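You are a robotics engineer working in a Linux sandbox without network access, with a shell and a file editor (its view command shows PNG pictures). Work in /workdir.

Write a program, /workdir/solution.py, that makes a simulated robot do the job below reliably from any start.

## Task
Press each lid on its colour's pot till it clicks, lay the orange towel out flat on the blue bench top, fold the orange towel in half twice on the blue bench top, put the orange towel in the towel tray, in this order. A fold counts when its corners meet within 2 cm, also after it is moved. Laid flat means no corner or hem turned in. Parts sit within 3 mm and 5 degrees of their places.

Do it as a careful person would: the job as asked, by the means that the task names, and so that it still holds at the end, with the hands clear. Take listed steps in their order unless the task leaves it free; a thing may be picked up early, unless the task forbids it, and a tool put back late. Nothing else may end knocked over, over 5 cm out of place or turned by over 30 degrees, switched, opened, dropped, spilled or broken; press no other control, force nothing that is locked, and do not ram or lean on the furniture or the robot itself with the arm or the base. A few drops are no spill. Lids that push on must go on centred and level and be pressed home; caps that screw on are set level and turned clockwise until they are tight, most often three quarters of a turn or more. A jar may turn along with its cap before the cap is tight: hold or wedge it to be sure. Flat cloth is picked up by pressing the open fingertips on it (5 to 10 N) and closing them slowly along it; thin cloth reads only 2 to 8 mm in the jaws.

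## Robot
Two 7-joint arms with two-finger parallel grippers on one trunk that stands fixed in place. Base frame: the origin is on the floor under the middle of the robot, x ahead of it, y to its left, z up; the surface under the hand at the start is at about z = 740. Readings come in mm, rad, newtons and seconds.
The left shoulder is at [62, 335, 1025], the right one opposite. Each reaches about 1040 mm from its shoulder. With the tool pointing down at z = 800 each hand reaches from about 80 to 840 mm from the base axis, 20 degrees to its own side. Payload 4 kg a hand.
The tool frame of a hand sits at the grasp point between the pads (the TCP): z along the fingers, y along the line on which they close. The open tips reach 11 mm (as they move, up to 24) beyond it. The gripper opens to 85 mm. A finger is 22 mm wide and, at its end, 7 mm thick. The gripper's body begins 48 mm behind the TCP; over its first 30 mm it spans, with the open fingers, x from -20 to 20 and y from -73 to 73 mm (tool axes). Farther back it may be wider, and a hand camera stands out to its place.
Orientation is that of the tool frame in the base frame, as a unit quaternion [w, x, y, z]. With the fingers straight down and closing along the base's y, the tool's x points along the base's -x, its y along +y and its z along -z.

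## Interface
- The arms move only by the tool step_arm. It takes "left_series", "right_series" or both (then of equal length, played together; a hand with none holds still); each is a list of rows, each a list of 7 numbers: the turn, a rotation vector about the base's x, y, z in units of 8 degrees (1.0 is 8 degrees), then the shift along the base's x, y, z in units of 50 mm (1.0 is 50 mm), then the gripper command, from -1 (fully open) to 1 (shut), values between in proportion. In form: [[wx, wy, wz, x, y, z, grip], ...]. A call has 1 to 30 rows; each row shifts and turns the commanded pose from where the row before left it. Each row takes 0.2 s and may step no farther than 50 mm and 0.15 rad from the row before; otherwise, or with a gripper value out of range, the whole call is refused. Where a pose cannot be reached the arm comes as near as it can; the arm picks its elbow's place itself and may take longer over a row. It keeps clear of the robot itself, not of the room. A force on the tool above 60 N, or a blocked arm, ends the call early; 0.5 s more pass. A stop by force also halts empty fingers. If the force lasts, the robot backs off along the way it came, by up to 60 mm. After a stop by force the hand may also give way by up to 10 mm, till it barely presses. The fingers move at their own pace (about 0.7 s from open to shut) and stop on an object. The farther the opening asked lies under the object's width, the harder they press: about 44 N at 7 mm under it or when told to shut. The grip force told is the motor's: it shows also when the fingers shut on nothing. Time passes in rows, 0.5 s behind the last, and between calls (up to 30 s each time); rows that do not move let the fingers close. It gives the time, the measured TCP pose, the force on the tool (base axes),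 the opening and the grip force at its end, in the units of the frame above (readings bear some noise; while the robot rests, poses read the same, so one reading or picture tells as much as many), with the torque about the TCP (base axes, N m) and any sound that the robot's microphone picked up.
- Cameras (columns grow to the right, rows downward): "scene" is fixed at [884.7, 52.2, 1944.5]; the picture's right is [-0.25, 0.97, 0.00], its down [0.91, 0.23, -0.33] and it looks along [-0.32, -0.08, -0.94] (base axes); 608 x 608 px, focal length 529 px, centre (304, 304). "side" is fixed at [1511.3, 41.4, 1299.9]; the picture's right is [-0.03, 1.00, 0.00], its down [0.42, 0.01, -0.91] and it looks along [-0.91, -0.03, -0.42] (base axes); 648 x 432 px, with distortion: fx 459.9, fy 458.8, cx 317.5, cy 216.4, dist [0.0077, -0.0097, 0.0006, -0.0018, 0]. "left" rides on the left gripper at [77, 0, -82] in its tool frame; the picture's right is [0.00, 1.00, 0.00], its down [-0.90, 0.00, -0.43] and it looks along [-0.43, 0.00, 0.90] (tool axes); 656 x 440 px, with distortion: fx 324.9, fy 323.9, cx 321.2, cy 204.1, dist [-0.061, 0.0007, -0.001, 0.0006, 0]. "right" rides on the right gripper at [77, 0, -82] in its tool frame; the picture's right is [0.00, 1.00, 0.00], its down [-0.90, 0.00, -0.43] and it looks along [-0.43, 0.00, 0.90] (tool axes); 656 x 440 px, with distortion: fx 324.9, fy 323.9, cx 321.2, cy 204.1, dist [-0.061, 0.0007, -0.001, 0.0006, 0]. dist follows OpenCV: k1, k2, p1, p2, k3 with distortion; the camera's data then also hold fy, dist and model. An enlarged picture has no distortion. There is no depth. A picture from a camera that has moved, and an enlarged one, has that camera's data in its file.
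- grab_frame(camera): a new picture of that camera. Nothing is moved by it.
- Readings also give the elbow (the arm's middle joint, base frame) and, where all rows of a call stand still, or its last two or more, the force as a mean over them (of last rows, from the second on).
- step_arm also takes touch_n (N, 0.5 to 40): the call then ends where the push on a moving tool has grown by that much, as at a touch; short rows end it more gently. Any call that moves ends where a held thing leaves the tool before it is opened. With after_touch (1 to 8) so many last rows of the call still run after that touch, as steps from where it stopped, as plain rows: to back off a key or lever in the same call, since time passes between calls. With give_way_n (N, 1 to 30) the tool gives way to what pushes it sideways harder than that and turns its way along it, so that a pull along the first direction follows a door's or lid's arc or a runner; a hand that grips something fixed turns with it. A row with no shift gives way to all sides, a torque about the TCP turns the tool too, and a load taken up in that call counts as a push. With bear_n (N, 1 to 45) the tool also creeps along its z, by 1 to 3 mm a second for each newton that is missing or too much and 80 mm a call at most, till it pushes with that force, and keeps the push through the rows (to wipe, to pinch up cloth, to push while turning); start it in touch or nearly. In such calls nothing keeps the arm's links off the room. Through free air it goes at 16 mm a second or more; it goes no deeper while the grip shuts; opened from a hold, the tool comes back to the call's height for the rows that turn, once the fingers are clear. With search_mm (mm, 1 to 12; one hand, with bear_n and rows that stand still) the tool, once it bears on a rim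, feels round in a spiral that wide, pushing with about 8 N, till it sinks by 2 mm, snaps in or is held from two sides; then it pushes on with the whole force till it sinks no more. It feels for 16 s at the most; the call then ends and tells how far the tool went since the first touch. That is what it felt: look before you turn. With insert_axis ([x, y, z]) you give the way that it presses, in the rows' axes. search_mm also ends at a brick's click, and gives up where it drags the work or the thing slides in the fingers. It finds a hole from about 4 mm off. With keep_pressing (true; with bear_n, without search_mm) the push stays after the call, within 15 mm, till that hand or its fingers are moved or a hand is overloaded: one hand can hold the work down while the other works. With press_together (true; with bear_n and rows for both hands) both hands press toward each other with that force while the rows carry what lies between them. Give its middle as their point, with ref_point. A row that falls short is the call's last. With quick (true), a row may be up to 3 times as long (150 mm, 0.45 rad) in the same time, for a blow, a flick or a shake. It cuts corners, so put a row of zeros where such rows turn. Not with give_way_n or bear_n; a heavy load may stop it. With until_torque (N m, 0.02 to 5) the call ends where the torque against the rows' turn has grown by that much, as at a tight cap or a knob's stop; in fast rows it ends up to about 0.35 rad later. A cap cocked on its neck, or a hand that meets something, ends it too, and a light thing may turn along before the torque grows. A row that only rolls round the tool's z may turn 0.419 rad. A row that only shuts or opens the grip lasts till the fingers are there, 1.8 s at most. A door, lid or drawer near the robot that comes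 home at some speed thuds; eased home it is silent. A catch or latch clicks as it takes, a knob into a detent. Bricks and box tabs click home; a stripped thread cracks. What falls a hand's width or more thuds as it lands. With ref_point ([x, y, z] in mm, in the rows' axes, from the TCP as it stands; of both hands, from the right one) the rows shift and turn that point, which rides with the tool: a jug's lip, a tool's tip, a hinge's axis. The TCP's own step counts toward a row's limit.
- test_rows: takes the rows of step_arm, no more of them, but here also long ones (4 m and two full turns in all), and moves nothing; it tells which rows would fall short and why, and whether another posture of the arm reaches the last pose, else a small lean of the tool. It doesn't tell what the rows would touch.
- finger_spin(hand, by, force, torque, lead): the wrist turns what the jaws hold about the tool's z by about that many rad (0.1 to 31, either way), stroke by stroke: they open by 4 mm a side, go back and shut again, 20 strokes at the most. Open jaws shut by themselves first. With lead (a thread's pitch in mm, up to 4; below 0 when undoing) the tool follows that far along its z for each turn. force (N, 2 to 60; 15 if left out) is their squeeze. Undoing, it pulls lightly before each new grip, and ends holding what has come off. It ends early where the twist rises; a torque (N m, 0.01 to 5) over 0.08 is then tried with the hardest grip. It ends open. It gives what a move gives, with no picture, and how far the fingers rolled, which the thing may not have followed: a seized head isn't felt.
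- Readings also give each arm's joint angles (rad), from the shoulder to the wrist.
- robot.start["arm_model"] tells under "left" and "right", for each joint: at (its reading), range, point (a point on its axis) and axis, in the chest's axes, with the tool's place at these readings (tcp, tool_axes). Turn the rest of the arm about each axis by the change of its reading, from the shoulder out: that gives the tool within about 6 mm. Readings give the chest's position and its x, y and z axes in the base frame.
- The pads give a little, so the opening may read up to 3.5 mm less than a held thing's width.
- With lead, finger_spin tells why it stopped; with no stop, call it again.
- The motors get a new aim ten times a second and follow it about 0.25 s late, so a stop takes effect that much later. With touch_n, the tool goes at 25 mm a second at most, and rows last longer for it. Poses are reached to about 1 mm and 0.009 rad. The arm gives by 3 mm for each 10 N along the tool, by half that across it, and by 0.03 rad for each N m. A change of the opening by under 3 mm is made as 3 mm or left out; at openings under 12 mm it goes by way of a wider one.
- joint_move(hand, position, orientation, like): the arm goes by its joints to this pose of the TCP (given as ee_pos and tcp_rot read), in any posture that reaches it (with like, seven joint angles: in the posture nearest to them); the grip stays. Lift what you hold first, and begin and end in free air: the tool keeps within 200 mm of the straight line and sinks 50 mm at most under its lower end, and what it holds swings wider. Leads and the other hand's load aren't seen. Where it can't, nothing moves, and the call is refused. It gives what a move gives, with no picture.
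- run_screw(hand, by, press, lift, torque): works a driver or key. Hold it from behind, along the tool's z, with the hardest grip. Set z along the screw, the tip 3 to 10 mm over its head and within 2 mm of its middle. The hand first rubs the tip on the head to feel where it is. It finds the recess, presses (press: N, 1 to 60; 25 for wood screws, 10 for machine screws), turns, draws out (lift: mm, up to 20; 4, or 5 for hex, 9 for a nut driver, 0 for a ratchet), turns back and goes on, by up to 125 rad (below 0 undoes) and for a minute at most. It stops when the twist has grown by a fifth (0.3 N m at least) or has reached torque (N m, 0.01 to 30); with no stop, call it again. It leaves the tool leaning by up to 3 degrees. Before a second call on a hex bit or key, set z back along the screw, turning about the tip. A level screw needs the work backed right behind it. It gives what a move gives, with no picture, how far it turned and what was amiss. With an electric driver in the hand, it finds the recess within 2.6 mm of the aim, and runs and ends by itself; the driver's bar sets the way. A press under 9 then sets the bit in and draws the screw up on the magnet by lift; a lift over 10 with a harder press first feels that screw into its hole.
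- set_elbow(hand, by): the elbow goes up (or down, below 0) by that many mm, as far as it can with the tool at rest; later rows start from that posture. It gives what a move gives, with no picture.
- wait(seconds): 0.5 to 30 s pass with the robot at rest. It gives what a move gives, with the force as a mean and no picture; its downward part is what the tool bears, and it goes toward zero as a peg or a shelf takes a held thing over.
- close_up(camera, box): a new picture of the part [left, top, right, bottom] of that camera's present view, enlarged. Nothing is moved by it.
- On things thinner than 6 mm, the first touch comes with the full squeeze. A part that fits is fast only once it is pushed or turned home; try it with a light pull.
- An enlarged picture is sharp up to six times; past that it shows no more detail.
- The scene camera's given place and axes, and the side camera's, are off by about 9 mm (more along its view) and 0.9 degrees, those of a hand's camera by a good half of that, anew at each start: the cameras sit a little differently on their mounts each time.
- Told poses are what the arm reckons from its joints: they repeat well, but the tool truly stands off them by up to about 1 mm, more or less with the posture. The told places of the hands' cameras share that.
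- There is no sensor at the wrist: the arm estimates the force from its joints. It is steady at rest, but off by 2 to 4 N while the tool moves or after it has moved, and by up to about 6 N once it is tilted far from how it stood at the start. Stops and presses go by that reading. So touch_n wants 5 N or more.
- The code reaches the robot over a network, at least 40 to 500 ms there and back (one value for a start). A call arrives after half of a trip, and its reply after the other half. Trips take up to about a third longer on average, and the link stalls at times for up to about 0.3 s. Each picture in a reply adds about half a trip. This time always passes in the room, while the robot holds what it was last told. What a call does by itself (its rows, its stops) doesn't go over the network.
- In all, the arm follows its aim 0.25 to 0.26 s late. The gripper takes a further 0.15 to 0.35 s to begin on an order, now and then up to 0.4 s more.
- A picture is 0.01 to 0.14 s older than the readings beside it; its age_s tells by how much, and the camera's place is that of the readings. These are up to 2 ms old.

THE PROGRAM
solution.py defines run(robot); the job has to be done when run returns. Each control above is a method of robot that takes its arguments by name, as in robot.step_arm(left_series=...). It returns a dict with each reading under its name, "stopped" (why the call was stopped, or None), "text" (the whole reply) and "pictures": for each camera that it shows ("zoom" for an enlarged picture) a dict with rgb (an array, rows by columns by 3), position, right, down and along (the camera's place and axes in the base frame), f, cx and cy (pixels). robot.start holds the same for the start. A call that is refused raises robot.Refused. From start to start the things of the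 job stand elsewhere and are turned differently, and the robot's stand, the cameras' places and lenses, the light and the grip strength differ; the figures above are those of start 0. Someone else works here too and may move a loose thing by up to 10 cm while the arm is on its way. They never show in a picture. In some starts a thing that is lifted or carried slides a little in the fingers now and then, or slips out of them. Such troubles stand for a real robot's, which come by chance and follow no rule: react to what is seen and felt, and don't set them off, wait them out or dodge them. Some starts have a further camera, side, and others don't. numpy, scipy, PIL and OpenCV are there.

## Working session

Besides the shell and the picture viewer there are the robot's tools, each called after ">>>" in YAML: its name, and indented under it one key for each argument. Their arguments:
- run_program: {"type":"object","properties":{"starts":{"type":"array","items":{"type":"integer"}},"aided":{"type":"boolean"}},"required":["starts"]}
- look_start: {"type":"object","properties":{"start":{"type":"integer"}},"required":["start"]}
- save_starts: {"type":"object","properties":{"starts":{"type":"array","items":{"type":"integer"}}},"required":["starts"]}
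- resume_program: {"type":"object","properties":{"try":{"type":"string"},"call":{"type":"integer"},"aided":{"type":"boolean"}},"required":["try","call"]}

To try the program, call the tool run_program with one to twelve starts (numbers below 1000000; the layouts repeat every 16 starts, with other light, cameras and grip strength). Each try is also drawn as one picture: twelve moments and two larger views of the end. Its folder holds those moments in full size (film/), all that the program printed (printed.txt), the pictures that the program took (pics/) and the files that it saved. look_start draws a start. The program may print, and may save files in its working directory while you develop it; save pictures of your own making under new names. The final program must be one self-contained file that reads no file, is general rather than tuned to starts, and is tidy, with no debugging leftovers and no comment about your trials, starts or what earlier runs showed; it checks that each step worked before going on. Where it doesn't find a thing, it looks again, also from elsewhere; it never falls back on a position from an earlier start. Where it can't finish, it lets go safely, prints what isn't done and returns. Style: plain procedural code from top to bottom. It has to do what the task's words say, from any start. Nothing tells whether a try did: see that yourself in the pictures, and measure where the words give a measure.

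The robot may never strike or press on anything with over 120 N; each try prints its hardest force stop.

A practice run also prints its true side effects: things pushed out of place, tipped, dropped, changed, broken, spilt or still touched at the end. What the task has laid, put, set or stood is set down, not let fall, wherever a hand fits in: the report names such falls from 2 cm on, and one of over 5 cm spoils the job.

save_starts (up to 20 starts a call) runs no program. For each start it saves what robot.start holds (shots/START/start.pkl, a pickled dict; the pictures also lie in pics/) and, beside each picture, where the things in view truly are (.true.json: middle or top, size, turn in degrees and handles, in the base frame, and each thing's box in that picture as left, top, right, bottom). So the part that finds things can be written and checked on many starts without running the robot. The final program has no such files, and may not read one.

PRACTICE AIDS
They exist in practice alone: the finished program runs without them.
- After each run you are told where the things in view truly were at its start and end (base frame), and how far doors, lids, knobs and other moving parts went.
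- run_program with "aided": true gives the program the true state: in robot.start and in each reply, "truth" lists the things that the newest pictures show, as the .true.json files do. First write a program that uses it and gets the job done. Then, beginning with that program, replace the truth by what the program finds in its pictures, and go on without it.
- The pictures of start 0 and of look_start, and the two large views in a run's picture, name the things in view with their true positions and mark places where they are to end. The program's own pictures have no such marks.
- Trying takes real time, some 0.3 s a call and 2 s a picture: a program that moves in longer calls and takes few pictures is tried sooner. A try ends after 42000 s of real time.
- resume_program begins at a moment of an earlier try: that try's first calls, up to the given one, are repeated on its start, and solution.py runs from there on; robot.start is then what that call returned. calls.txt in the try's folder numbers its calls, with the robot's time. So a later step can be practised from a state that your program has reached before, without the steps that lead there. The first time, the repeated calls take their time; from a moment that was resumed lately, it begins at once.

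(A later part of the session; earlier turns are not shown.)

```bash
cd /workdir && cat src/40_towelsight.py && cat src/90_run.py && cat dev/expB.py && cat build.py
```

```text
# ---------------------------------------------------------------- seeing the towel

TOWEL_LENGTH, TOWEL_WIDTH = 426.0, 294.0


def plan_of(view, z=BENCH + 2):
    """Where a view shows orange, where cloth (stripes included) and where bare ground, and the towel's outline."""
    rgb = redrawn(view, z)
    hsv = cv2.cvtColor(rgb, cv2.COLOR_RGB2HSV)
    orange = tinted(hsv, 19, 10, 0.45)
    if orange.any():
        hue, saturation, brightness = np.median(hsv[orange], axis=0)
        orange = tinted(hsv, hue, 7, max(0.45, 0.68 * saturation)) & (hsv[..., 2] > 0.33 * brightness)
    orange = cv2.morphologyEx(orange.astype(np.uint8), cv2.MORPH_OPEN, disc_kernel(2))
    cloth = cv2.morphologyEx(orange, cv2.MORPH_CLOSE, disc_kernel(9))
    cloth = cv2.morphologyEx(cloth, cv2.MORPH_OPEN, disc_kernel(3))
    return {"orange": orange, "cloth": cloth, "bare": (cloth == 0) & (hsv[..., 2] > 0.25),
            "rgb": rgb,  #dev
            "outline": largest_outline(cloth, 2500)}


def share(plan, layer, places):
    """The part of some places at which a layer of the plan is set."""
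    rows, columns = np.round(np.reshape(places, (-1, 2)) - PLAN_ORIGIN).astype(int).T
    return plan[layer][rows.clip(0, PLAN_SHAPE[0] - 1), columns.clip(0, PLAN_SHAPE[1] - 1)].mean()


def patch(origin, first, first_steps, second, second_steps):
    return [origin + a * first + b * second for a in first_steps for b in second_steps]


def evenly_spaced(outline):
    closed = np.vstack([outline, outline[:1]])
    closed[1:-1] = (closed[:-2] + closed[1:-1] + closed[2:]) / 3
    run = np.append(0, np.cumsum(np.linalg.norm(np.diff(closed, axis=0), axis=1)))
    return np.column_stack([np.interp(np.arange(0, run[-1]), run, closed[:, axis]) for axis in (0, 1)])


def fit_line(points):
    """A point on the line, its direction from the first point to the last, and the scatter about it."""
    middle = points.mean(0)
    along, across = np.linalg.svd(points - middle, full_matrices=False)[2]
    return middle, along * np.sign(along @ (points[-1] - points[0])), np.std(points @ across)


def crossing(start, first, end, second):
    """Where the line from `start` along `first` meets that from `end` along `second`."""
    return start + first * np.linalg.solve(np.column_stack([first, -second]), end - start)[0]


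def stripe_mismatch(plan, start, hem, side):
    """Near 0 where the cloth is plain along that hem and then shows one stripe running with it."""
    profile = np.array([share(plan, "orange", patch(start, hem, range(7, 45, 2), side, [way])) for way in range(60)])
    stripe = 24 + np.argmin(profile[24:48])
    return profile[stripe] + 1 - profile[5:stripe - 10].mean()


def corners_of(plan):
    """The points that stick out of the towel's outline, those most like a corner of its own first.

    Each has its tip, the directions of its hem and side, and a flaw: under 1 for a corner that is square,
    has straight edges, lies clear on the bench and shows the first stripe along its hem.
    """
    if len(plan["outline"]) == 0:
        return []
    points = evenly_spaced(plan["outline"])
    before, after = np.roll(points, 28, 0), np.roll(points, -28, 0)
    bulge = np.linalg.norm(points - (before + after) / 2, axis=1)
    corners = []
    for index in np.argsort(-bulge):
        if bulge[index] < 9:
            break
        nearby = np.take(bulge, range(index - 20, index + 21), mode="wrap")
        if bulge[index] < nearby.max() or not share(plan, "cloth", (before[index] + after[index]) / 2):
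            continue
        (start, first, wobble), (end, second, waver) = (
            fit_line(np.take(points, index + way * np.arange(7, 52), 0, mode="wrap")) for way in (1, -1))
        skew = abs(np.degrees(np.arccos(np.clip(first @ second, -1, 1))) - 90)
        tip = points[index]
        if skew < 40:
            tip = crossing(start, first, end, second)
        mismatch, hem, side = min(((stripe_mismatch(plan, tip, hem, side), hem, side)
                                   for hem, side in ((first, second), (second, first))), key=lambda fit: fit[0])
        around = patch(tip, hem, range(0, 41, 8), side, [-8]) + patch(tip, side, range(0, 41, 8), hem, [-8])
        flaws = [skew / 20, max(wobble, waver) / 2.2, length(tip - points[index]) / 9, mismatch / 0.5,
                 (1 - share(plan, "bare", around)) / 0.4, 1.5 * (tip[0] < state["near"] + 6)]
        corners.append({"tip": tip if length(tip - points[index]) < 9 else points[index], "hem": hem, "side": side,
                        "inward": unit(hem + side), "flaw": max(flaws), "woven": max(flaws) < 1.3})
        corners[-1]['flaws'] = np.round(flaws, 2)  #dev
    return sorted(corners, key=lambda corner: corner["flaw"])


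def hem_end(plan, corner):
    """Follows a hem from its corner along the outline; gives its other end, or None if too little of it is bare."""
    points = evenly_spaced(plan["outline"])
    start = np.argmin(np.linalg.norm(points - corner["tip"], axis=1))
    track = max((np.take(points, start + way * np.arange(350), 0, mode="wrap") for way in (1, -1)),
                key=lambda track: (track[40] - track[0]) @ corner["hem"])
    for end in range(60, 330):
        back = unit(track[end - 55] - track[end])
        if unit(track[end] - track[end + 12]) @ back < np.cos(np.radians(40)):
            break
    sense = np.sign(left_of(corner["hem"]) @ corner["side"])
    stretches = [(track[way], unit(track[way + 50] - track[way])) for way in range(20, end - 80, 20)]
    striped = [stripe_mismatch(plan, place, hem, sense * left_of(hem)) < 0.5 for place, hem in stretches]
    tip, side = track[end + 4], -sense * left_of(back)
    if not 215 < length(tip - corner["tip"]) < TOWEL_WIDTH + 14 or np.mean(striped) < 0.8:
        return None
    return {"tip": tip, "hem": back, "side": side, "inward": unit(back + side), "flaw": 2.0, "woven": True}


def bare_hems(plan):
    """The hems that lie open to the hands, the best first, each as its clean corner and its other end."""
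    corners = corners_of(plan)
    hems = []
    for corner in corners:
        end = hem_end(plan, corner) if corner["flaw"] < 1.2 else None
        if end:
            match = [other for other in corners if length(other["tip"] - end["tip"]) < 16 and other["flaw"] < 1]
            hems.append((corner, match[0] if match and match[0]["hem"] @ end["hem"] > 0.8 else end))
    return sorted(hems, key=lambda hem: 20 * (hem[0]["flaw"] + hem[1]["flaw"]) - length(hem[0]["tip"] - hem[1]["tip"]))


def shape_of(plan):
    """The four-sided figure that the towel's edges make.

    It has a centre, a long axis, sizes and corners; `gaps` tells how far the cloth stays short of each corner,
    `ends` how much the lengths of facing edges differ, and `stray` how crooked the worst edge is.
    """
    points = evenly_spaced(plan["outline"])
    centre, along, sizes = box_round(points)
    edges = []
    for outward, half in zip((along, left_of(along), -along, -left_of(along)), np.tile(sizes / 2, 2)):
        ahead, aside = (points - centre) @ outward, (points - centre) @ left_of(outward)
        abreast = np.abs(aside) < 0.7 * (sizes.sum() / 2 - half)
        on_edge = abreast & (ahead > min(half / 2, ahead[abreast].max() - 10))
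        edges.append(fit_line(points[on_edge][np.argsort(aside[on_edge])]))
    corners = np.array([crossing(*edge[:2], *following[:2]) for edge, following in zip(edges, edges[1:] + edges[:1])])
    lengths = np.linalg.norm(corners - np.roll(corners, -1, 0), axis=1).reshape(2, 2)
    shape = {"centre": corners.mean(0), "along": unit(corners[0] - corners[1] + corners[3] - corners[2]),
             "sizes": lengths.mean(0), "ends": np.ptp(lengths, axis=0), "corners": corners,
             "gaps": np.linalg.norm(points - corners[:, None], axis=2).min(1), "stray": max(edge[2] for edge in edges)}
    note('shape', np.round(shape['centre']), round(angle_of(shape['along'])), *[np.round(shape[k], 1) for k in ('sizes', 'ends', 'gaps', 'stray')])  #dev
    return shape


def on_stripe(plan, place, across):
    """The place moved along `across` onto the middle of the stripe beside it."""
    ways = np.arange(-20, 21)
    pale = [1.001 - share(plan, "orange", patch(place, across, [way], left_of(across), range(-10, 11, 2)))
            for way in ways]
    return place + across * np.average(ways, weights=pale)


def edge_near(plan, place, inward, reach):
    """The place moved along `inward`, by `reach` at most, onto the edge of the cloth; as it is where none shows."""
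    covered = [share(plan, "cloth", patch(place, inward, [way], left_of(inward), range(-8, 9, 2))) > 0.5
               for way in range(-reach, reach)]
    return place + inward * (np.argmax(covered) - reach if np.argmax(covered) else 0)


def undisturbed(plan, close_plan):
    """Whether a closer look shows the towel where the plan has it."""
    roomy = {"cloth": cv2.dilate(plan["cloth"], disc_kernel(12))}
    note('undisturbed', len(close_plan['outline']) and round(share(roomy, 'cloth', close_plan['outline']), 3))  #dev
    return len(close_plan["outline"]) > 0 and share(roomy, "cloth", close_plan["outline"]) > 0.9


def overview(distance=520.0, expected=None):
    """A plan of the whole towel, wherever it lies."""
    spots = [strip_place(*spot) for spot in ((230, 0), (230, 200), (230, -200), (430, 0), (230, 400), (230, -400))]
    for spot in spots if expected is None else [expected] + spots:
        for _ in range(3):
            plan = plan_of(look_down("left" if spot[1] > -120 else "right", spot, distance))
            if len(plan["outline"]) == 0:
                break
            seen = (plan["outline"].min(0) + plan["outline"].max(0)) / 2
            if abs(seen[1] - spot[1]) < 35 and abs(seen[0] - spot[0]) < 120:
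                break
            spot = seen
        if len(plan["outline"]):
            report('overview')  #dev
            return plan
    raise Trouble("the towel was not found")


def run(robot):
    robot = Trace(robot); globals()['note'] = robot.note  #dev
    take_over(robot)
    steps = [(cap_pots, "pressing all lids on"), (see_to_towel, "spreading and folding the towel and putting it in the tray")]
    try:
        while steps:
            steps[0][0]()
            del steps[0]
        print("The lids are on, and the towel lies folded in the tray.")
    except Trouble as trouble:
        print(f"Stopped, as {trouble}. Not done:", "; ".join(words for _, words in steps))
    for hand in HANDS:
        park(hand)


def side_view():  #dev
    if 'side' in state["robot"].start["pictures"]: state["robot"].grab_frame(camera="side")  #dev
def report(tag):  #dev
    for t in state['reply'].get('truth', []):  #dev
        if t['name'] == 'orange towel':  #dev
            o = np.array(t['own_corners']); d = lambda i, j: round(length(o[i] - o[j]))  #dev
            note('REPORT', tag, 'hems', d(0, 1), d(3, 2), 'sides', d(0, 3), d(1, 2), 'diag', d(0, 2), d(1, 3), 'top', t['top_z'], 'open', t['lies_open'], np.round(o - [0, 0, 740]).astype(int).tolist())  #dev
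TOWEL_TIME = 480
def report(tag):
    for t in state['reply'].get('truth', []):
        if t['name'] == 'orange towel':
            o = np.array(t['own_corners']); d = lambda i, j: round(length(o[i] - o[j]))
            note('REPORT', tag, 'hems', d(0, 1), d(3, 2), 'sides', d(0, 3), d(1, 2), 'diag', d(0, 2), d(1, 3), 'top', t['top_z'], 'open', t['lies_open'], np.round(o - [0, 0, 740]).astype(int).tolist())
    if tag in ('eased','hanging','station'): side_view()
_move=move
def move(*a,**k):
    if state['reply']['time']>state.get('deadline',1e9)+40:
        state['deadline']=1e9; raise Trouble('hard stop')
    return _move(*a,**k)
"""build.py [final] [runfile]: joins src/*.py into solution.py"""
import sys,glob,re
final='final' in sys.argv
alt=[a for a in sys.argv[1:] if a.endswith('.py')]
files=sorted(glob.glob('/workdir/src/[0-9]*.py'))
text=''.join(open(f).read() for f in files)+''.join('\n\n'+open(f).read() for f in alt)
if final: text=''.join(l for l in text.splitlines(True) if not l.rstrip().endswith('#dev'))
else: text=text.replace('import cv2\n',"import sys; sys.path.insert(0,'/workdir/dev')\nfrom tracer import Trace\nnote=lambda *a:None\nimport cv2\n",1)
open('/workdir/solution.py','w').write(text)
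compile(text,'solution.py','exec'); print(len(text.splitlines()),'lines')
```

```bash
cd /workdir && cat src/50_handling.py src/60_spread.py
```

```text
# ---------------------------------------------------------------- handling the towel
#
# A grip is a place, the direction along which the fingers close there, and the direction in which the cloth is to
# lead off toward the other hand. Cloth buckles best along its weave, so the fingers close along an edge if one shows.

PINCH_OPENING = 40.0
EASING = 14.0        # how far a new pinch is lifted before its thickness is read
FIRM_GRIP = 17.0     # newtons
HEM_INSET, SIDE_INSET = 28.0, 18.0   # how far in from the hem and from the side a corner is pinched


class Lost(Exception):
    """The towel is not held, or does not lie, as it should."""


def thickness(hand):
    return float(reading(hand, "gripper_width"))


def has_cloth(hand):
    return aim[hand][6] == 0 and thickness(hand) >= 0.8


def fingertips(hand):
    return aim[hand][:3] + tool_axes(aim[hand])[:, 2] * tip_reach(aim[hand][6])


def tips_pose(place, height, yaw, opening, lean):
    """The pose that has its fingertips over a place, their lowest edge that high above the bench."""
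    at = pose(place, BENCH + height + 11 * np.sin(np.radians(length(lean))), yaw, opening, lean)
    return shifted(at, -tool_axes(at)[:, 2] * tip_reach(opening))


def level_pose(hand, place, height, yaw, opening, lean=(0, 0)):
    """A pose with both fingertips equally high, as near that yaw and lean as the reach allows."""
    outward = bearing(hand, place)
    askew = wrap(yaw - outward, 180)
    for swivel in range(0, 91, 10):
        eased = np.sign(askew) * min(swivel, abs(askew))
        way = heading(outward + askew - eased)
        for tilt in sorted(range(-24, 25 + swivel // 3, 2), key=lambda tilt: abs(tilt - way @ lean)):
            at = tips_pose(place, height, yaw - eased, opening, tilt * way)
            if within_reach(hand, at) and within_reach(hand, shifted(at, [0, 0, 45])):
                return at
    raise Lost


def holding(hand, place, height, lead, lean=(0, 0)):
    """The pose that holds the pinched cloth over a place, leading off from the fingers along `lead`."""
    outward = bearing(hand, place)
    yaw = outward + 180 + np.clip(wrap(angle_of(lead) - state["twist"][hand] - outward - 180), -140, 140)
    for tilt in sorted(range(-30, 82, 2), key=abs):
        at = tips_pose(place, height, yaw, 0, lean + tilt * heading(outward))
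        if within_reach(hand, at):
            break
    return at


def kept_apart(places, pose_for):
    """Poses over a place for each hand, leant apart as far as wrists and cameras need; a far hand leans least."""
    for lean in range(0, 32, 2):
        toward = {hand: unit(places.get(OTHER[hand], place) - place) for hand, place in places.items()}
        poses = {hand: pose_for(hand, lean * min(1, 1 + way[0]) * way) for hand, way in toward.items()}
        wrists = [at[:3] - HAND_LENGTH * tool_axes(at)[:, 2] for at in poses.values()]
        cameras = [at[:3] + tool_axes(at) @ CAMERA_PLACE for at in poses.values()]
        if len(poses) == 1 or (length(wrists[0] - wrists[1]) > 240 and length(cameras[0] - cameras[1]) > 110):
            break
    return poses


def both_holding(middle, height, span, line=90.0):
    """Both hands either side of a place, `line` pointing from the right one to the left one."""
    places = {hand: middle + SIDE[hand] * heading(line) * span / 2 for hand in HANDS}
    return kept_apart(places, lambda hand, lean: holding(hand, places[hand], height, -SIDE[hand] * heading(line), lean))


def pinch_yaw(hand, place, closing, lead):
    """Of the two yaws that close the fingers along a direction, the one that leaves the wrist room to turn."""
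    wanted = angle_of(lead) + 180 + 45 * SIDE[hand]
    middle = bearing(hand, place) + 180
    turn = wrap(wanted + wrap(angle_of(closing) + 90 - wanted, 180) - middle)
    return middle + (turn if abs(turn) <= 118 else wrap(turn + 180))


def pressing_poses(grips, opening):
    """The poses that put the fingertips on the bench at these grips."""
    def pressing(hand, lean):
        return level_pose(hand, grips[hand][0], -2, pinch_yaw(hand, *grips[hand]), opening, lean)

    return kept_apart({hand: grip[0] for hand, grip in grips.items()}, pressing)


def hover(poses):
    for hand, at in sorted(poses.items()):
        if not travel(hand, shifted(at, [0, 0, 45]), height=at[2] + 90 * (length(aim[hand][:2] - at[:2]) > 30)):
            raise Lost


def touch_down(poses, pile):
    """Brings the hovering fingertips down on cloth that is at most `pile` high."""
    move({hand: shifted(at, [0, 0, pile + 6]) for hand, at in poses.items()}, step=20)
    move(poses, step=5, touch_n=6)


def finger_rows(hands, opening, pace, drift=None):
    """Legs that open or shut the fingers by `pace` a row, their tips level; each hand shifts by its drift meanwhile."""
    before = max(aim[hand][6] for hand in hands)
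    legs = []
    for part in np.linspace(0, 1, round(abs(opening - before) / pace) + 1)[1:]:
        width = before + part * (opening - before)
        sink = tip_reach(before) - tip_reach(width)
        # Rows that also shift a little do not wait for the fingers, which then move evenly.
        legs.append({hand: shifted(aim[hand], sink * tool_axes(aim[hand])[:, 2]
                                   + part * (drift or {}).get(hand, np.array([0.5, 0, 0])), width) for hand in hands})
    return legs


def work_fingers(hands, opening, force, drift=None):
    """Opens or shuts the fingers slowly while they press on the cloth."""
    move({"rows": 2}, *finger_rows(hands, opening, 5, drift), bear_n=force)


def tighten(hands):
    """Jaws that have come to rest on cloth without squeezing it do so once they are slackened and shut again."""
    for _ in range(3):
        slack = [hand for hand in hands if thickness(hand) > 1 and reading(hand, "grasp_force") < FIRM_GRIP]
        if slack:
            note('slack', [(hand, thickness(hand), float(reading(hand, 'grasp_force'))) for hand in slack])  #dev
            move(*[{"rows": rows, **{hand: shifted(aim[hand], [0, 0, rise], part * (thickness(hand) + 3)) for hand in slack}}
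                   for rise, part, rows in ((-8, 0, 2), (-9, 1, 2), (-8, 0, 4), (0, 0, 2))])


def ease_up(grips):
    """Lifts new holds a little: the fingers only shut fully, and show what they have, once they are off the bench."""
    halfway, lifted = ({hand: shifted(aim[hand], [0, 0, part * EASING]) for hand in grips} for part in (0.5, 1))
    move(halfway, {"rows": 1}, lifted, {"rows": 1}, step=EASING / 4)
    tighten(grips)
    for hand, (place, closing, lead) in grips.items():
        state["twist"][hand] = angle_of(lead) - aim[hand][5]
        note('pinched', hand, np.round(place), 'w', thickness(hand), 'g', reading(hand, 'grasp_force'), 'lean', round(length(aim[hand][3:5])), 'twist', round(wrap(state['twist'][hand])))  #dev


def ease_down(hands):
    move({hand: shifted(aim[hand], [0, 0, -EASING]) for hand in hands}, step=EASING / 4)


def withdraw(hands):
    move({hand: shifted(aim[hand], -50 * tool_axes(aim[hand])[:, 2]) for hand in hands}, step=17)


def let_go(hands, opening=50.0):
    set_opening(hands, opening)
    withdraw(hands)


def pinch(grips, pile):
    """Presses the open fingertips on the cloth and closes them along it; tells whether each hand holds a fold."""
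    poses = pressing_poses(grips, PINCH_OPENING)
    hover(poses)
    touch_down(poses, pile)
    empty = list(grips)
    for last in (False, True):
        work_fingers(empty, 0, 9)
        ease_up({hand: grips[hand] for hand in empty})
        empty = [hand for hand in grips if thickness(hand) <= 1]
        if not empty:
            return True
        ease_down(grips if last else empty)
        work_fingers(grips if last else empty, PINCH_OPENING, 6)
    withdraw(grips)
    return False


def smooth_out(strokes, pile):
    """Sets two fingertips down at a place and spreads them: one holds the cloth, the other wipes it outward."""
    grips = {hand: (place + 6 * outward, outward, -outward) for hand, (place, outward) in strokes.items()}
    poses = pressing_poses(grips, 12)
    closing = {hand: heading(at[5] + 90) for hand, at in poses.items()}
    outward = {hand: way * np.sign(way @ strokes[hand][1]) for hand, way in closing.items()}
    hover(poses)
    touch_down({hand: shifted(at, [0, 0, 0, *(2 * outward[hand])]) for hand, at in poses.items()}, pile)
    work_fingers(strokes, 70, 7, {hand: np.append(29 * way, 0) for hand, way in outward.items()})
    withdraw(strokes)
    report('smoothed')  #dev


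def fingers_fit(place, closing):
    reach = PINCH_OPENING / 2 + 14
    return all(room_at(point) > 3 for point in patch(place, closing, (-reach, 0, reach), left_of(closing), (-13, 13)))


def corner_grip(corner, deep=False):
    """A grip at a point of the outline where the fingers have room, or None."""
    tip, hem, side, inward = (corner[part] for part in ("tip", "hem", "side", "inward"))
    grips = [(tip + depth * inward, heading(angle_of(inward) + turn), inward)
             for depth in (32, 44, 56) for turn in (0, 30, -30, 60, -60)]
    if corner["woven"] and deep:
        grips.insert(0, (tip + 60 * inward, side, inward))
    elif corner["woven"]:
        grips[:0] = [(tip + (SIDE_INSET + more) * hem + (HEM_INSET + further) * side, side, hem)
                     for more, further in ((0, 0), (12, 0), (0, 12))]
    return next((grip for grip in grips if fingers_fit(*grip[:2])), None)


def take_corner(hand, corner, deep=False):
    """Looks closely at a point of the outline and pinches it up; gives it as seen then, or None."""
    expected = corner["tip"]
    for _ in range(2):
        grip = corner_grip(corner, deep)
        if grip is None:
            return None
        turn = wrap(pinch_yaw(hand, *grip) - bearing(hand, grip[0]) - 180)
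        plan = plan_of(look(hand, corner["tip"] + 10 * corner["inward"], BENCH, 250, np.clip(turn, -90, 90)))
        close = [seen for seen in corners_of(plan) if length(seen["tip"] - expected) < 45]
        note('examine', hand, np.round(corner['tip']), [(np.round(c['tip']), c['flaws']) for c in close])  #dev
        if close and close[0]["flaw"] < max(1, corner["flaw"]):
            corner = close[0]
        elif close:
            corner = dict(corner, tip=nearest([seen["tip"] for seen in close], expected, 45))
        grip = corner_grip(corner, deep)
        if grip is None or not share(plan, "cloth", grip[0]):
            return None
        if pinch({hand: grip}, 14.0 if corner["flaw"] < 1 else 30.0):
            return corner
    return None


def carry(*legs, step=40.0):
    """Moves hands that hold the towel, and makes sure that they still do."""
    arrived = move(*legs, step=step)
    if not arrived or not all(has_cloth(hand) for hand in HANDS if any(hand in leg for leg in legs)):
        raise Lost


def held_line():
    """Middle, span and direction of the line from the right hand's fingertips to the left one's."""
    left, right = fingertips("left")[:2], fingertips("right")[:2]
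    return (left + right) / 2, length(left - right), angle_of(left - right)


def hoist(to, height, span, line):
    """Lifts the towel with both hands till it hangs free, then takes it over a place."""
    middle, _, start = held_line()
    turn = wrap(line - start)
    carry({hand: leant_out(hand, shifted(aim[hand], [0, 0, 20])) for hand in HANDS}, step=10)
    carry(*[both_holding(middle + part ** 2 * (to - middle), 20 + min(1, 1.6 * part) * (height - 20), span,
                         start + part * turn) for part in np.linspace(0, 1, 9)[1:]], step=32)


def tauten(middle, height, most):
    """Draws the hands apart till the cloth between them pulls; gives a span that keeps it nearly taut."""
    taut = not move(both_holding(middle, height, most), step=2.5, touch_n=8)
    span = held_line()[1] - 7 * taut
    note('taut', taut, round(span), reading('left', 'ft_force'), reading('right', 'ft_force'))  #dev
    return span


def laying_path(end, direction, hanging, last_height=5.0):
    """Places and heights for a hold that lets hanging cloth touch down trailing, and lays it out up to `end`."""
    stations = [(1.25 * hanging + 70, hanging + 7), (hanging + 10, hanging - 18), (hanging - 40, hanging - 38),
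                (40, 28), (0, last_height)]
    return [(end - way * direction, height) for way, height in stations]


def put_down():
    """Lowers whatever the hands still hold onto the free strip of bench and lets go of it."""
    holders = [hand for hand in HANDS if has_cloth(hand)]
    if len(holders) == 2:
        move(both_holding(strip_place(330), 330, min(held_line()[1], 240)))
    for hand in HANDS:
        if hand not in holders[:1] and length(aim[hand][:3] - rest_pose(hand)[:3]) > 30:
            let_go([hand])
            park(hand)
    for hand in holders[:1]:
        lead = (0, -SIDE[hand])
        move({hand: leant_out(hand, shifted(aim[hand], [0, 0, max(0.0, 930 - aim[hand][2])]))},
             {hand: holding(hand, strip_place(400), 420, lead)}, {hand: holding(hand, strip_place(130), 20, lead), "step": 30})
        let_go([hand])


# ---------------------------------------------------------------- laying it out flat

HEM_SPAN = TOWEL_WIDTH - 2 * SIDE_INSET   # between two holds on the corners of a hem
HEM_DROP = TOWEL_LENGTH - HEM_INSET - 8   # how far the towel hangs down from them
CLEAN = 0.8                               # the most flaw that a corner may have to be trusted as one of the towel's own


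def hand_for(corner):
    """The hand that, holding this corner, has the hem hanging on the robot's side of its fingers."""
    return "left" if left_of(corner["hem"]) @ corner["side"] > 0 else "right"


def can_pinch(hand, corner):
    try:
        pressing_poses({hand: corner_grip(corner)}, PINCH_OPENING)
    except Lost:
        return False
    return True


def take_hold(plan, stacked, skip):
    """Pinches the towel at its best corner after `skip` of them; gives the hand, and whether that corner is clean.

    Once it has been folded, its own corners are those on the near right.
    """
    corners = [corner for corner in corners_of(plan) if corner_grip(corner)]
    if stacked:
        corners.sort(key=lambda corner: corner["tip"].sum())
    for corner in (corners[skip:] + corners[:skip])[:4]:
        fitting = hand_for(corner) if corner["woven"] else "left" if corner["inward"][1] < 0 else "right"
        hand = fitting if can_pinch(fitting, corner) else OTHER[fitting]
        park(OTHER[hand])
        taken = take_corner(hand, corner)
        if taken:
            return hand, taken["flaw"] < CLEAN and hand_for(taken) == hand
    raise Lost


def trail_out(hand):
    """Hangs the towel from a hand and trails it out on the bench; gives the corners at its end, the best first."""
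    side = SIDE[hand]
    rise = leant_out(hand, shifted(aim[hand], [0, 0, max(0.0, 930 - aim[hand][2])]))
    carry({hand: rise}, {hand: holding(hand, strip_place(210, -side * 140), 530, (0, -side))}, {"rows": 3})
    carry({hand: holding(hand, strip_place(210, side * 120), 270, (0, -side))},
          {hand: holding(hand, strip_place(210, side * 225), 150, (0, -side))}, step=30)
    expected = strip_place(210, -side * 60)
    plan = plan_of(look(OTHER[hand], expected, BENCH, 400, side * 90 - bearing(OTHER[hand], expected)))
    trailing = [corner for corner in corners_of(plan)
                if length(corner["tip"] - fingertips(hand)[:2]) > 215 and side * corner["inward"][1] > -0.2]
    note('trailing', [(np.round(c['tip']), c['flaws']) for c in trailing])  #dev
    return sorted(trailing, key=lambda corner: 40 * np.clip(corner["flaw"], 1, 2) + side * corner["tip"][1])


def leave_lying(hand):
    """Lowers a hold to the bench and lets go, without disturbing the rest of the towel."""
    park(OTHER[hand])
    place = np.clip(fingertips(hand)[:2], strip_place(0, -160), strip_place(600, 160))
    move({hand: holding(hand, place, 15, (0, -SIDE[hand]))}, step=30)
    let_go([hand])


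def lay_as_triangle(keeper):
    """Lays the towel down from two opposite ends and lets go of one; the corners between point to the robot."""
    free, side = OTHER[keeper], SIDE[keeper]
    span = np.clip(held_line()[1] - 10, 240, 320)
    carry(both_holding(strip_place(200), 280, span), both_holding(strip_place(150), 390, span))
    span = tauten(strip_place(150), 390, 390)
    carry(both_holding(strip_place(20), 330, span), {"rows": 2}, step=25)
    side_view()  #dev
    aside = next((side * way for way in range(-20, 90, 10)
                  if room_at(strip_place(360, side * (way - span / 2))) > 60), side * 90)
    carry(both_holding(strip_place(125), 215, span), both_holding(strip_place(320, aside), 72, span),
          both_holding(strip_place(360, aside), 68, span), step=26)
    carry({free: holding(free, strip_place(360, aside - side * (span / 2 - 15)), 20, (0, side))}, step=20)
    let_go([free])
    raise_elbow(keeper)


def take_other_end_of_hem(keeper):
    """Looks for the corner whose hem runs to the hand that holds the triangle, and pinches it with the other."""
    free, held = OTHER[keeper], fingertips(keeper)[:2]
    corners = corners_of(plan_of(look(free, held - [200, SIDE[keeper] * 150], BENCH, 380)))
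    note('peaks', keeper, np.round(held), [(np.round(c['tip']), round(float(c['flaw']), 1), round(c['hem'] @ unit(held - c['tip']), 2), round(length(held - c['tip']))) for c in corners])  #dev
    for corner in corners:
        to_keeper = held - corner["tip"]
        if corner["woven"] and corner["hem"] @ unit(to_keeper) > 0.88 and 155 < length(to_keeper) < TOWEL_WIDTH + 5:
            return take_corner(free, corner) is not None
    return False


def take_hem_by_triangle(plan, stacked, skip):
    """Tries to get hold of both ends of a hem of the crumpled towel; where it cannot, it leaves cleaner corners bare."""
    keeper, trusted = take_hold(plan, stacked, skip)
    trailing = trail_out(keeper)
    if not trailing:
        put_down()
        return False
    trusted = trusted and thickness(keeper) < 3.5
    note('keeper', keeper, trusted, thickness(keeper), [round(float(c['flaw']), 1) for c in trailing])  #dev
    if trusted or all(corner["flaw"] >= CLEAN for corner in trailing):
        if any(take_corner(OTHER[keeper], corner, deep=trusted) for corner in trailing[:2]):
            lay_as_triangle(keeper)
            if take_other_end_of_hem(keeper):
                return True
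    leave_lying(keeper)
    return False


def take_bare_hem(ends):
    """Pinches both ends of a hem at once; tells whether it has them."""
    left, right = sorted(ends, key=lambda end: -end["tip"][1] - 0.15 * SIDE[hand_for(end)] * TOWEL_WIDTH / 2)
    return pinch({"left": corner_grip(left), "right": corner_grip(right)}, 24)


def lay_from_hem():
    """Lays the towel down toward the robot, till the held hem is past the bench's edge and can fall open there.

    A towel that trails bunched up would slide off, so that one is left well in on the bench.
    """
    span = np.clip(held_line()[1], 200, HEM_SPAN - 8)
    hoist(strip_place(300), HEM_DROP + 45, span, 90)
    span = tauten(strip_place(300), HEM_DROP + 45, HEM_SPAN)
    path = laying_path(strip_place(-24), heading(180), HEM_DROP)
    carry(both_holding(path[0][0], HEM_DROP + 30, span), both_holding(*path[0], span), {"rows": 2}, step=25)
    side_view()  #dev
    carry(*[both_holding(*station, span) for station in path[1:-1]], step=24)
    inner_strip = patch(strip_place(120), heading(0), range(0, 290, 10), heading(90), range(-200, 201, 10))
    covered = share(plan_of(view_from("scene")), "cloth", inner_strip)
    note('covered', round(covered, 2))  #dev
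    depth, height = (max(-50, 212 - state["near"]), 12) if covered > 0.47 else (130, 28)
    carry(both_holding(strip_place(depth), height, span), step=24)
    report('laid')  #dev
    let_go(HANDS)


def hangs_over_edge(outline):
    """Whether the towel lies open across the bench's near edge."""
    at_edge = outline[outline[:, 0] < state["near"] + 22]
    far_end = outline[outline[:, 0] > outline[:, 0].max() - 70]
    return len(at_edge) > 0 and np.ptp(at_edge[:, 1]) > 200 and np.ptp(far_end[:, 1]) > 250


def front():
    """How far in from the near edge the hands can work on a hem."""
    return max(28, 315 - state["near"])


def draw_in(plan):
    """Presses the shut fingertips on the towel's far end and slides it till all of it is on the bench."""
    shape = shape_of(plan)
    far = shape["corners"][np.argsort(shape["corners"][:, 0])[2:]]
    across = unit(far[0] - far[1]) * np.sign(far[0][1] - far[1][1])
    start, goal = far.mean(0) + 75 * left_of(across), strip_place(front() + TOWEL_LENGTH - 75)

    def pressing(part):
        way = unit(across + part * (heading(90) - across))
        return {hand: level_pose(hand, start + part * (goal - start) + SIDE[hand] * 122 * way, -2, 180, 0) for hand in HANDS}

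    hover(pressing(0))
    touch_down(pressing(0), 12)
    move({"rows": 2}, *[{hand: shifted(at, [0, 0, 2]) for hand, at in pressing(part).items()}
                        for part in np.linspace(0.1, 1, 10)], step=16, bear_n=7)
    withdraw(HANDS)


def lies_flat(shape):
    """Whether the towel shows its full size, straight edges and all four corners."""
    full_size = np.all(shape["sizes"] > [TOWEL_LENGTH - 6, TOWEL_WIDTH - 15])
    return full_size and shape["ends"].max() < 15 and shape["gaps"].max() < 9 and shape["stray"] < 3.2


def nearly_flat(shape):
    return np.all(shape["sizes"] > [TOWEL_LENGTH - 70, TOWEL_WIDTH - 14]) and shape["stray"] < 4.2


def smooth_corners(shape):
    """Wipes out the corners that are curled or turned in, and the near hem if that is folded back."""
    along, folded_back = shape["along"], TOWEL_LENGTH - shape["sizes"][0]
    for end in (-1, 1):
        strokes = {}
        for corner, gap in zip(shape["corners"], shape["gaps"]):
            side = np.sign((corner - shape["centre"]) @ left_of(along))
            hand, outward = "left" if side > 0 else "right", unit(end * along + side * left_of(along))
            if end * (corner - shape["centre"]) @ along < 0:
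                continue
            if end < 0 and folded_back > 12:
                strokes[hand] = (corner + (folded_back + 26) * along - side * 30 * left_of(along), -along)
            elif gap > 6:
                strokes[hand] = (corner - max(70, 2 * gap + 26) * outward, outward)
        note('strokes', end, list(strokes))  #dev
        if strokes:
            for hand in set(HANDS) - set(strokes):
                park(hand)
            smooth_out(strokes, 14)


def spread_towel(stacked):
    """Lays the towel out flat, choosing each move by how it lies; gives its plan.

    `stacked` tells that it may still be folded, so that what looks like a corner is several of them.
    """
    draws = wipes = hem_grasps = losses = 0
    while True:
        plan = overview()
        shape = shape_of(plan)
        if lies_flat(shape):
            return plan
        stacked = stacked and not nearly_flat(shape)
        hems = [hem for hem in bare_hems(plan) if all(corner_grip(end) for end in hem)]
        try:
            if hangs_over_edge(plan["outline"]) and draws < 2 and not stacked:
                note('ACTION draw')  #dev
                draws += 1
                draw_in(plan)
            elif nearly_flat(shape) and wipes < 1:
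                note('ACTION smooth')  #dev
                wipes += 1
                smooth_corners(shape)
            elif state["reply"]["time"] > state["deadline"]:
                raise Trouble("the towel could not be laid out flat in time")
            else:
                note('ACTION', hem_grasps, [[(np.round(c['tip']), round(float(c['flaw']), 1)) for c in hem] for hem in hems])  #dev
                if hems and hem_grasps < 3 and not stacked:
                    hem_grasps += 1
                    held = take_bare_hem(hems[-1 if nearly_flat(shape) else 0])
                else:
                    hem_grasps = 0
                    held = take_hem_by_triangle(plan, stacked, losses % 3)
                stacked, losses = False, 0
                if held:
                    lay_from_hem()
                    draws = wipes = 0
        except Lost:
            note('LOST', __import__('traceback').format_exc().split('File')[-2:])  #dev
            losses += 1
            put_down()
```

```bash
cd /workdir && cat src/10_motion.py src/20_seeing.py src/35_bench.py
```

```text
"""Caps the four paint pots, then spreads the towel, folds it twice and lays it in the tray.

Lengths are in mm and angles in degrees, in the base frame. A pose of a hand is an array of seven:
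the place of its TCP (3), the lean of its fingers toward x and y (2), its yaw and its opening.
"""
import cv2
import numpy as np
from scipy.optimize import least_squares
from scipy.spatial.transform import Rotation

HANDS = ("left", "right")
SIDE = {"left": 1, "right": -1}
OTHER = {"left": "right", "right": "left"}
SHOULDER = {"left": np.array([62.0, 335.0, 1025.0]), "right": np.array([62.0, -335.0, 1025.0])}
UPPER_ARM, FOREARM, HAND_LENGTH = 421.0, 314.0, 310.0
FINGERS_DOWN = np.diag([-1.0, 1.0, -1.0])
CAMERA_PLACE = np.array([77.0, 0.0, -82.0])
SIGHT_LINE = np.array([-0.391, 0.0, 0.921])   # through a hand camera's picture, a little above its middle
UP = np.array([0.0, 0.0, 1.0])
BENCH = 740.0
OPEN, FINGER_WIDTH = 85.0, 22.0

state = {}   # the robot, its latest reply, and what has been found out about the room
aim = {}     # the pose that each hand was last brought to
mount = {}   # how each hand camera sits off its told place: a shift and a turn in tool axes


class Trouble(Exception):
    """The job cannot go on."""


# ---------------------------------------------------------------- geometry

def length(vector):
    return float(np.linalg.norm(vector))


def unit(vector):
    return np.asarray(vector, float) / max(length(vector), 1e-9)


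def heading(angle):
    return np.array([np.cos(np.radians(angle)), np.sin(np.radians(angle))])


def left_of(direction):
    return np.array([-direction[1], direction[0]])


def angle_of(vector):
    return float(np.degrees(np.arctan2(vector[1], vector[0])))


def wrap(angle, period=360):
    return (angle + period / 2) % period - period / 2


def bearing(hand, place):
    """The direction from the hand's shoulder to a place."""
    return angle_of(np.asarray(place)[:2] - SHOULDER[hand][:2])


def pose(place, z, yaw, opening, lean=(0, 0)):
    return np.array([place[0], place[1], z, lean[0], lean[1], yaw, opening], float)


def shifted(old, shift=(0, 0, 0), opening=None):
    new = old.copy()
    new[:len(shift)] += shift
    if opening is not None:
        new[6] = opening
    return new


def tool_axes(at):
    lean = Rotation.from_rotvec([at[4], -at[3], 0], degrees=True)
    return (lean * Rotation.from_euler("z", at[5], degrees=True)).as_matrix() @ FINGERS_DOWN


def tip_reach(opening):
    """How far the fingertips stand beyond the TCP."""
    return np.sqrt(57.15 ** 2 - (opening / 2 - 6) ** 2) - 32.85


def within_reach(hand, at):
    """Whether the arm gets there with its elbow up, neither stretched out nor too bent at the wrist."""
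    fingers = tool_axes(at)[:, 2]
    wrist = at[:3] - HAND_LENGTH * fingers - SHOULDER[hand]
    far = length(wrist)
    if not 260 < far < 712:
        return False
    bend = np.arccos((FOREARM ** 2 + far ** 2 - UPPER_ARM ** 2) / (2 * FOREARM * far))
    rise = np.arctan2(wrist[2], length(wrist[:2])) - bend
    forearm = np.append(unit(wrist[:2]) * np.cos(rise), np.sin(rise))
    return forearm @ fingers > np.cos(np.radians(103))


def leant_out(hand, at):
    """The pose with its fingers leant away from the shoulder, or toward it, as far as reaching it takes."""
    outward = heading(bearing(hand, at))
    for lean in sorted(range(-30, 80, 2), key=abs):
        new = shifted(at, [0, 0, 0, *(lean * outward)])
        if within_reach(hand, new):
            return new
    return at


# ---------------------------------------------------------------- motion

def reading(hand, name):
    return np.array(state["reply"][hand + "_" + name], float)


def measured_axes(hand):
    return Rotation.from_quat(np.roll(reading(hand, "tcp_rot"), -1)).as_matrix()


def adopt_measured_pose(hand):
    axes = measured_axes(hand)
    lean = unit(axes[:2, 2]) * np.degrees(np.arccos(np.clip(-axes[2, 2], -1, 1)))
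    upright = Rotation.from_rotvec([-lean[1], lean[0], 0], degrees=True).as_matrix() @ axes
    yaw = aim[hand][5] + wrap(angle_of(-upright[:, 0]) - aim[hand][5])
    aim[hand] = np.array([*reading(hand, "ee_pos"), *lean, yaw, aim[hand][6]])


def row_between(old, new):
    turn = Rotation.from_matrix(tool_axes(new) @ tool_axes(old).T).as_rotvec(degrees=True)
    grip = np.clip(1 - 2 * new[6] / OPEN, -1, 1)
    return [round(float(value), 6) for value in (*(turn / 8), *((new[:3] - old[:3]) / 50), grip)]


def move(*legs, step=45.0, **options):
    """Moves through the legs and tells whether the end was reached.

    A leg is a dict of poses by hand. It may also set its own "step" a row, or its least number of "rows".
    """
    hands = [hand for hand in HANDS if any(hand in leg for leg in legs)]
    track = [{hand: aim[hand] for hand in hands}]
    for leg in legs:
        start = track[-1]
        change = {hand: leg.get(hand, start[hand]) - start[hand] for hand in hands}
        rows = max(max(length(way[:3]) / leg.get("step", step), (length(way[3:5]) + abs(way[5])) / 8)
                   for way in change.values())
        rows = max(leg.get("rows", 1), int(np.ceil(rows - 1e-6)))
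        for row in range(1, rows + 1):
            track.append({hand: shifted(start[hand], way[:6] * row / rows, start[hand][6] + way[6])
                          for hand, way in change.items()})
    state["told"] = ""
    for first in range(0, len(track) - 1, 30):
        part = track[first:first + 31]
        series = {hand + "_series": [row_between(old[hand], new[hand]) for old, new in zip(part, part[1:])]
                  for hand in hands}
        state["reply"] = state["robot"].step_arm(**series, **options)
        state["told"] += state["reply"]["text"]
        aim.update(part[-1])
        cut_short = bool(state["reply"]["stopped"]) or "out of reach" in state["reply"]["text"]
        if cut_short:
            break
    for hand in hands:
        adopt_measured_pose(hand)
    return not cut_short


def set_opening(hands, opening):
    move({hand: shifted(aim[hand], opening=opening) for hand in hands})


def swing_to(hand, at):
    """Goes to a pose in free air by the joints, which also brings the elbow up."""
    posture = [-np.radians(bearing(hand, at)), 0.45, 0.0, 1.5, 0.0, 1.2, 0.0]
    orientation = np.roll(Rotation.from_matrix(tool_axes(at)).as_quat(), 1)
    try:
        state["reply"] = state["robot"].joint_move(
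            hand=hand, position=at[:3].tolist(), orientation=orientation.tolist(), like=posture)
    except state["robot"].Refused:
        return False
    aim[hand] = shifted(at, opening=aim[hand][6])
    adopt_measured_pose(hand)
    return length(aim[hand][:3] - at[:3]) < 10


def raise_elbow(hand):
    try:
        state["reply"] = state["robot"].set_elbow(hand=hand, by=200)
    except state["robot"].Refused:
        pass


def travel(hand, to, height=870.0):
    """Takes an empty hand to a pose, crossing the bench at a safe height; tells whether it got there."""
    def raised(at):
        return leant_out(hand, shifted(at, [0, 0, max(0.0, height - at[2])]))

    def cross():
        return move(*[{hand: raised(at)} for at in (aim[hand], to) if at[2] < height - 1], {hand: to})

    if cross():
        return True
    for arm in HANDS:
        raise_elbow(arm)
    if cross():
        return True
    move({hand: shifted(aim[hand], [0, 0, max(0.0, 930 - aim[hand][2])])})
    above = raised(shifted(to, [0, 0, max(0.0, 930 - to[2])]))
    return swing_to(hand, above) and move({hand: to})


def rest_pose(hand):
    place = SHOULDER[hand][:2] + [330, SIDE[hand] * 220]
    return pose(place, 1000, bearing(hand, place) + 180, OPEN)


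def park(hand):
    if length(aim[hand][:3] - rest_pose(hand)[:3]) > 30:
        travel(hand, rest_pose(hand))


def take_over(robot):
    """Starts both arms off from their resting places with the elbows up."""
    state.clear()
    state.update(robot=robot, reply=robot.start, told="", twist={})
    for hand in HANDS:
        aim[hand] = pose((0, 0), 0, 180, OPEN)
        mount[hand] = np.zeros(6)
        adopt_measured_pose(hand)
    for hand in HANDS:
        if not swing_to(hand, rest_pose(hand)):
            park(hand)


# ---------------------------------------------------------------- seeing

def view_pose(hand, target, distance, turn=0.0):
    """The pose whose camera looks at a point from that distance, as steeply as the arm's reach lets it."""
    outward = bearing(hand, target)
    for extra in range(0, 60, 3):
        lean = 23 * heading(outward + turn) + extra * heading(outward)
        at = pose((0, 0), 0, outward + 180 + turn, OPEN, lean)
        at[:3] = target - tool_axes(at) @ (CAMERA_PLACE + distance * SIGHT_LINE)
        if within_reach(hand, at):
            break
    return at


def view_from(camera, shift=(0, 0, 0), turn=(0, 0, 0)):
    """A new picture, with the camera's told place and axes put right by a shift and a turn."""
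    picture = state["robot"].grab_frame(camera=camera)["pictures"][camera]
    told_axes = np.column_stack([picture["right"], picture["down"], picture["along"]])
    smooth = cv2.GaussianBlur(picture["rgb"], (0, 0), 0.8).astype(np.float32) / 255
    return {
        "rgb": smooth, "hsv": cv2.cvtColor(smooth, cv2.COLOR_RGB2HSV),
        "place": np.array(picture["position"]) + shift, "axes": Rotation.from_rotvec(turn).as_matrix() @ told_axes,
        "lens": np.array([[picture["f"], 0, picture["cx"]],
                          [0, picture.get("fy", picture["f"]), picture["cy"]], [0, 0, 1]], float),
        "distortion": np.array(picture.get("dist", np.zeros(5)), float)}


def snap(hand):
    move({hand: aim[hand]})
    tool = measured_axes(hand)
    return dict(view_from(hand, tool @ mount[hand][:3], tool @ mount[hand][3:]), tool=tool)


def look(hand, place, z, distance, turn=0.0):
    travel(hand, view_pose(hand, np.array([place[0], place[1], z]), distance, turn))
    return snap(hand)


def on_level(view, pixels, z):
    """Where the rays through these pixels meet the level z."""
    flat = cv2.undistortPoints(np.reshape(pixels, (-1, 1, 2)).astype(float), view["lens"], view["distortion"])
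    rays = np.column_stack([flat[:, 0], np.ones(len(flat))]) @ view["axes"].T
    return view["place"][:2] + rays[:, :2] * (z - view["place"][2]) / np.minimum(rays[:, 2:], -0.05)


def to_pixels(view, points):
    local = (np.reshape(points, (-1, 3)) - view["place"]) @ view["axes"]
    flat = local[:, :2] / np.maximum(local[:, 2:], 1.0)
    square = np.minimum((flat ** 2).sum(1, keepdims=True), 3.0)
    k1, k2, p1, p2, k3 = view["distortion"]
    bent = flat * (1 + square * (k1 + square * (k2 + square * k3)) + 2 * flat @ [[p2], [p1]]) + square * [p2, p1]
    return bent * np.diag(view["lens"])[:2] + view["lens"][:2, 2]


def sample(view, image, points):
    """The values of an image of this view at some points of the room."""
    columns, rows = np.round(to_pixels(view, points)).astype(int).T
    return image[rows.clip(0, image.shape[0] - 1), columns.clip(0, image.shape[1] - 1)]


def outlines(mask, least_area):
    found = cv2.findContours(mask.astype(np.uint8), cv2.RETR_EXTERNAL, cv2.CHAIN_APPROX_NONE)[0]
    return [outline[:, 0] for outline in found if cv2.contourArea(outline) > least_area]


def tinted(hsv, hue, spread, least_saturation):
    return (np.abs(wrap(hsv[..., 0] - hue)) < spread) & (hsv[..., 1] > least_saturation) & (hsv[..., 2] > 0.1)


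def fit_circle(points):
    """Centre, radius and scatter of the circle through some points."""
    middle = points.mean(0)
    offsets = points - middle
    terms = np.column_stack([2 * offsets, np.ones(len(points))])
    centre = middle + np.linalg.lstsq(terms, (offsets ** 2).sum(1), rcond=None)[0][:2]
    radii = np.linalg.norm(points - centre, axis=1)
    return centre, radii.mean(), radii.std()


# ---------------------------------------------------------------- the free strip of bench

TRAY_RIM, TRAY_HALF = BENCH + 35, np.array([150.0, 120.0])
RACK_HALF = np.array([152.0, 30.0])
PLAN_ORIGIN, PLAN_SHAPE = np.array([150, -650]), (900, 1400)


def disc_kernel(radius):
    return cv2.getStructuringElement(cv2.MORPH_ELLIPSE, (2 * radius + 1, 2 * radius + 1))


def look_down(hand, place, distance):
    """A view from straight above a place, its long side along x and the fingers out of the way."""
    park(OTHER[hand])
    target = place + [0, SIDE[hand] * distance / 10]
    return look(hand, target, BENCH, distance, -SIDE[hand] * 90 - bearing(hand, target))


def redrawn(view, z):
    """The level z of a view as seen from above at 1 mm a cell, rows along x and columns along y."""
    rows, columns = (size // 5 for size in PLAN_SHAPE)
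    cells = np.stack(np.mgrid[:rows, :columns], -1) * 5 + 2 + PLAN_ORIGIN
    pixels = to_pixels(view, np.dstack([cells, np.full((rows, columns), z)])).reshape(rows, columns, 2)
    return cv2.remap(view["rgb"], cv2.resize(pixels.astype(np.float32), PLAN_SHAPE[::-1]), None, cv2.INTER_LINEAR)


def largest_outline(mask, least_area):
    """The places round the largest patch of a redrawn view."""
    return max(outlines(mask, least_area), key=cv2.contourArea, default=np.zeros((0, 2)))[:, ::-1] + 1.0 * PLAN_ORIGIN


def box_round(points):
    """Centre, long axis (pointing ahead) and sizes of the smallest rectangle round some points."""
    centre, sizes, angle = cv2.minAreaRect(points.astype(np.float32))
    return np.array(centre), heading(wrap(angle + 90 * (sizes[0] < sizes[1]), 180)), np.sort(sizes)[::-1]


def tones(rgb):
    """How much bluer and how much lighter than the bench each cell is."""
    red, green, blue = np.moveaxis(np.log(rgb + 0.02), -1, 0)
    lit = rgb.max(-1) > 0.2
    bench = lit & (np.abs(blue - red - np.percentile((blue - red)[lit], 75)) < 0.08)
    return blue - red - np.median((blue - red)[bench]), green - np.median(green[bench])


def find_tray(spots):
    """Looks down on these spots till it has the white tray squarely below the camera."""
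    for distance in (520, 440):
        for spot in spots:
            for _ in range(3):
                blueness, lightness = tones(redrawn(look_down("left", spot, distance), TRAY_RIM))
                white = (np.abs(blueness + 0.39) < 0.31) & (lightness > np.maximum(-0.05, 0.2 + blueness))
                outline = largest_outline(cv2.morphologyEx(white.astype(np.uint8), cv2.MORPH_OPEN, disc_kernel(1)), 15000)
                if len(outline) == 0:
                    break
                centre, along, sizes = box_round(outline)
                note('tray', np.round(centre), round(angle_of(along)), np.round(sizes))  #dev
                if length(centre - spot) < 100 and np.abs(sizes - 2 * TRAY_HALF).max() < 14:
                    state["tray"] = (centre, along, TRAY_HALF)
                    return
                spot = centre
    raise Trouble("the tray was not found")


def find_near_edge():
    """Where the blue of the bench begins, coming from the robot."""
    for back in (60, 140, 0):
        spot = np.array([state["rack"][0][0] - back, state["middle"]])
        blueness, lightness = tones(redrawn(look_down("left", spot, 480), BENCH))
        column = int(spot[1] - PLAN_ORIGIN[1])
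        blue = ((np.abs(blueness) < 0.14) & (lightness > -0.5))[:, column - 150:column + 50].mean(1) > 0.6
        first = np.argmax(np.convolve(blue, np.ones(12), "valid") == 12)
        if 0 < first < state["rack"][0][0] - RACK_HALF[0] - PLAN_ORIGIN[0] + 10:
            return float(PLAN_ORIGIN[0] + first)
    raise Trouble("the bench's edge was not found")


def tray_spots():
    return [state["rack"][0] + offset for offset in ((70, 660), (70, 900), (300, 660), (70, 420), (300, 900))]


def find_free_strip():
    """Finds the strip between the pots' rack and the tray, and the bench's near edge."""
    pots = np.array(list(state["pots"].values()))
    state["rack"] = (pots.mean(0), np.linalg.svd(pots - pots.mean(0))[2][0], RACK_HALF)
    find_tray(tray_spots())
    bounds = [centre[1] + way * (half @ np.abs(along[::-1]))
              for (centre, along, half), way in ((state["rack"], 1), (state["tray"], -1))]
    state["middle"], state["half width"] = np.mean(bounds), np.ptp(bounds) / 2
    state["near"] = find_near_edge()
    note('strip', state['near'], np.round(bounds))  #dev


def strip_place(depth, aside=0.0):
    """A place on the free strip, that far in from the near edge."""
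    return np.array([state["near"] + depth, state["middle"] + aside])


def outside(box, place):
    """How far a place is outside the rack or the tray; below 0 inside."""
    centre, along, half_sizes = state[box]
    beyond = np.abs([(place - centre) @ along, (place - centre) @ left_of(along)]) - half_sizes
    return length(np.maximum(beyond, 0)) + min(beyond.max(), 0)


def room_at(place):
    """How far a place is from the rack, the tray's walls and the near edge."""
    return min(place[0] - state["near"] + 12, outside("rack", place), abs(outside("tray", place) + 3) - 3)
```

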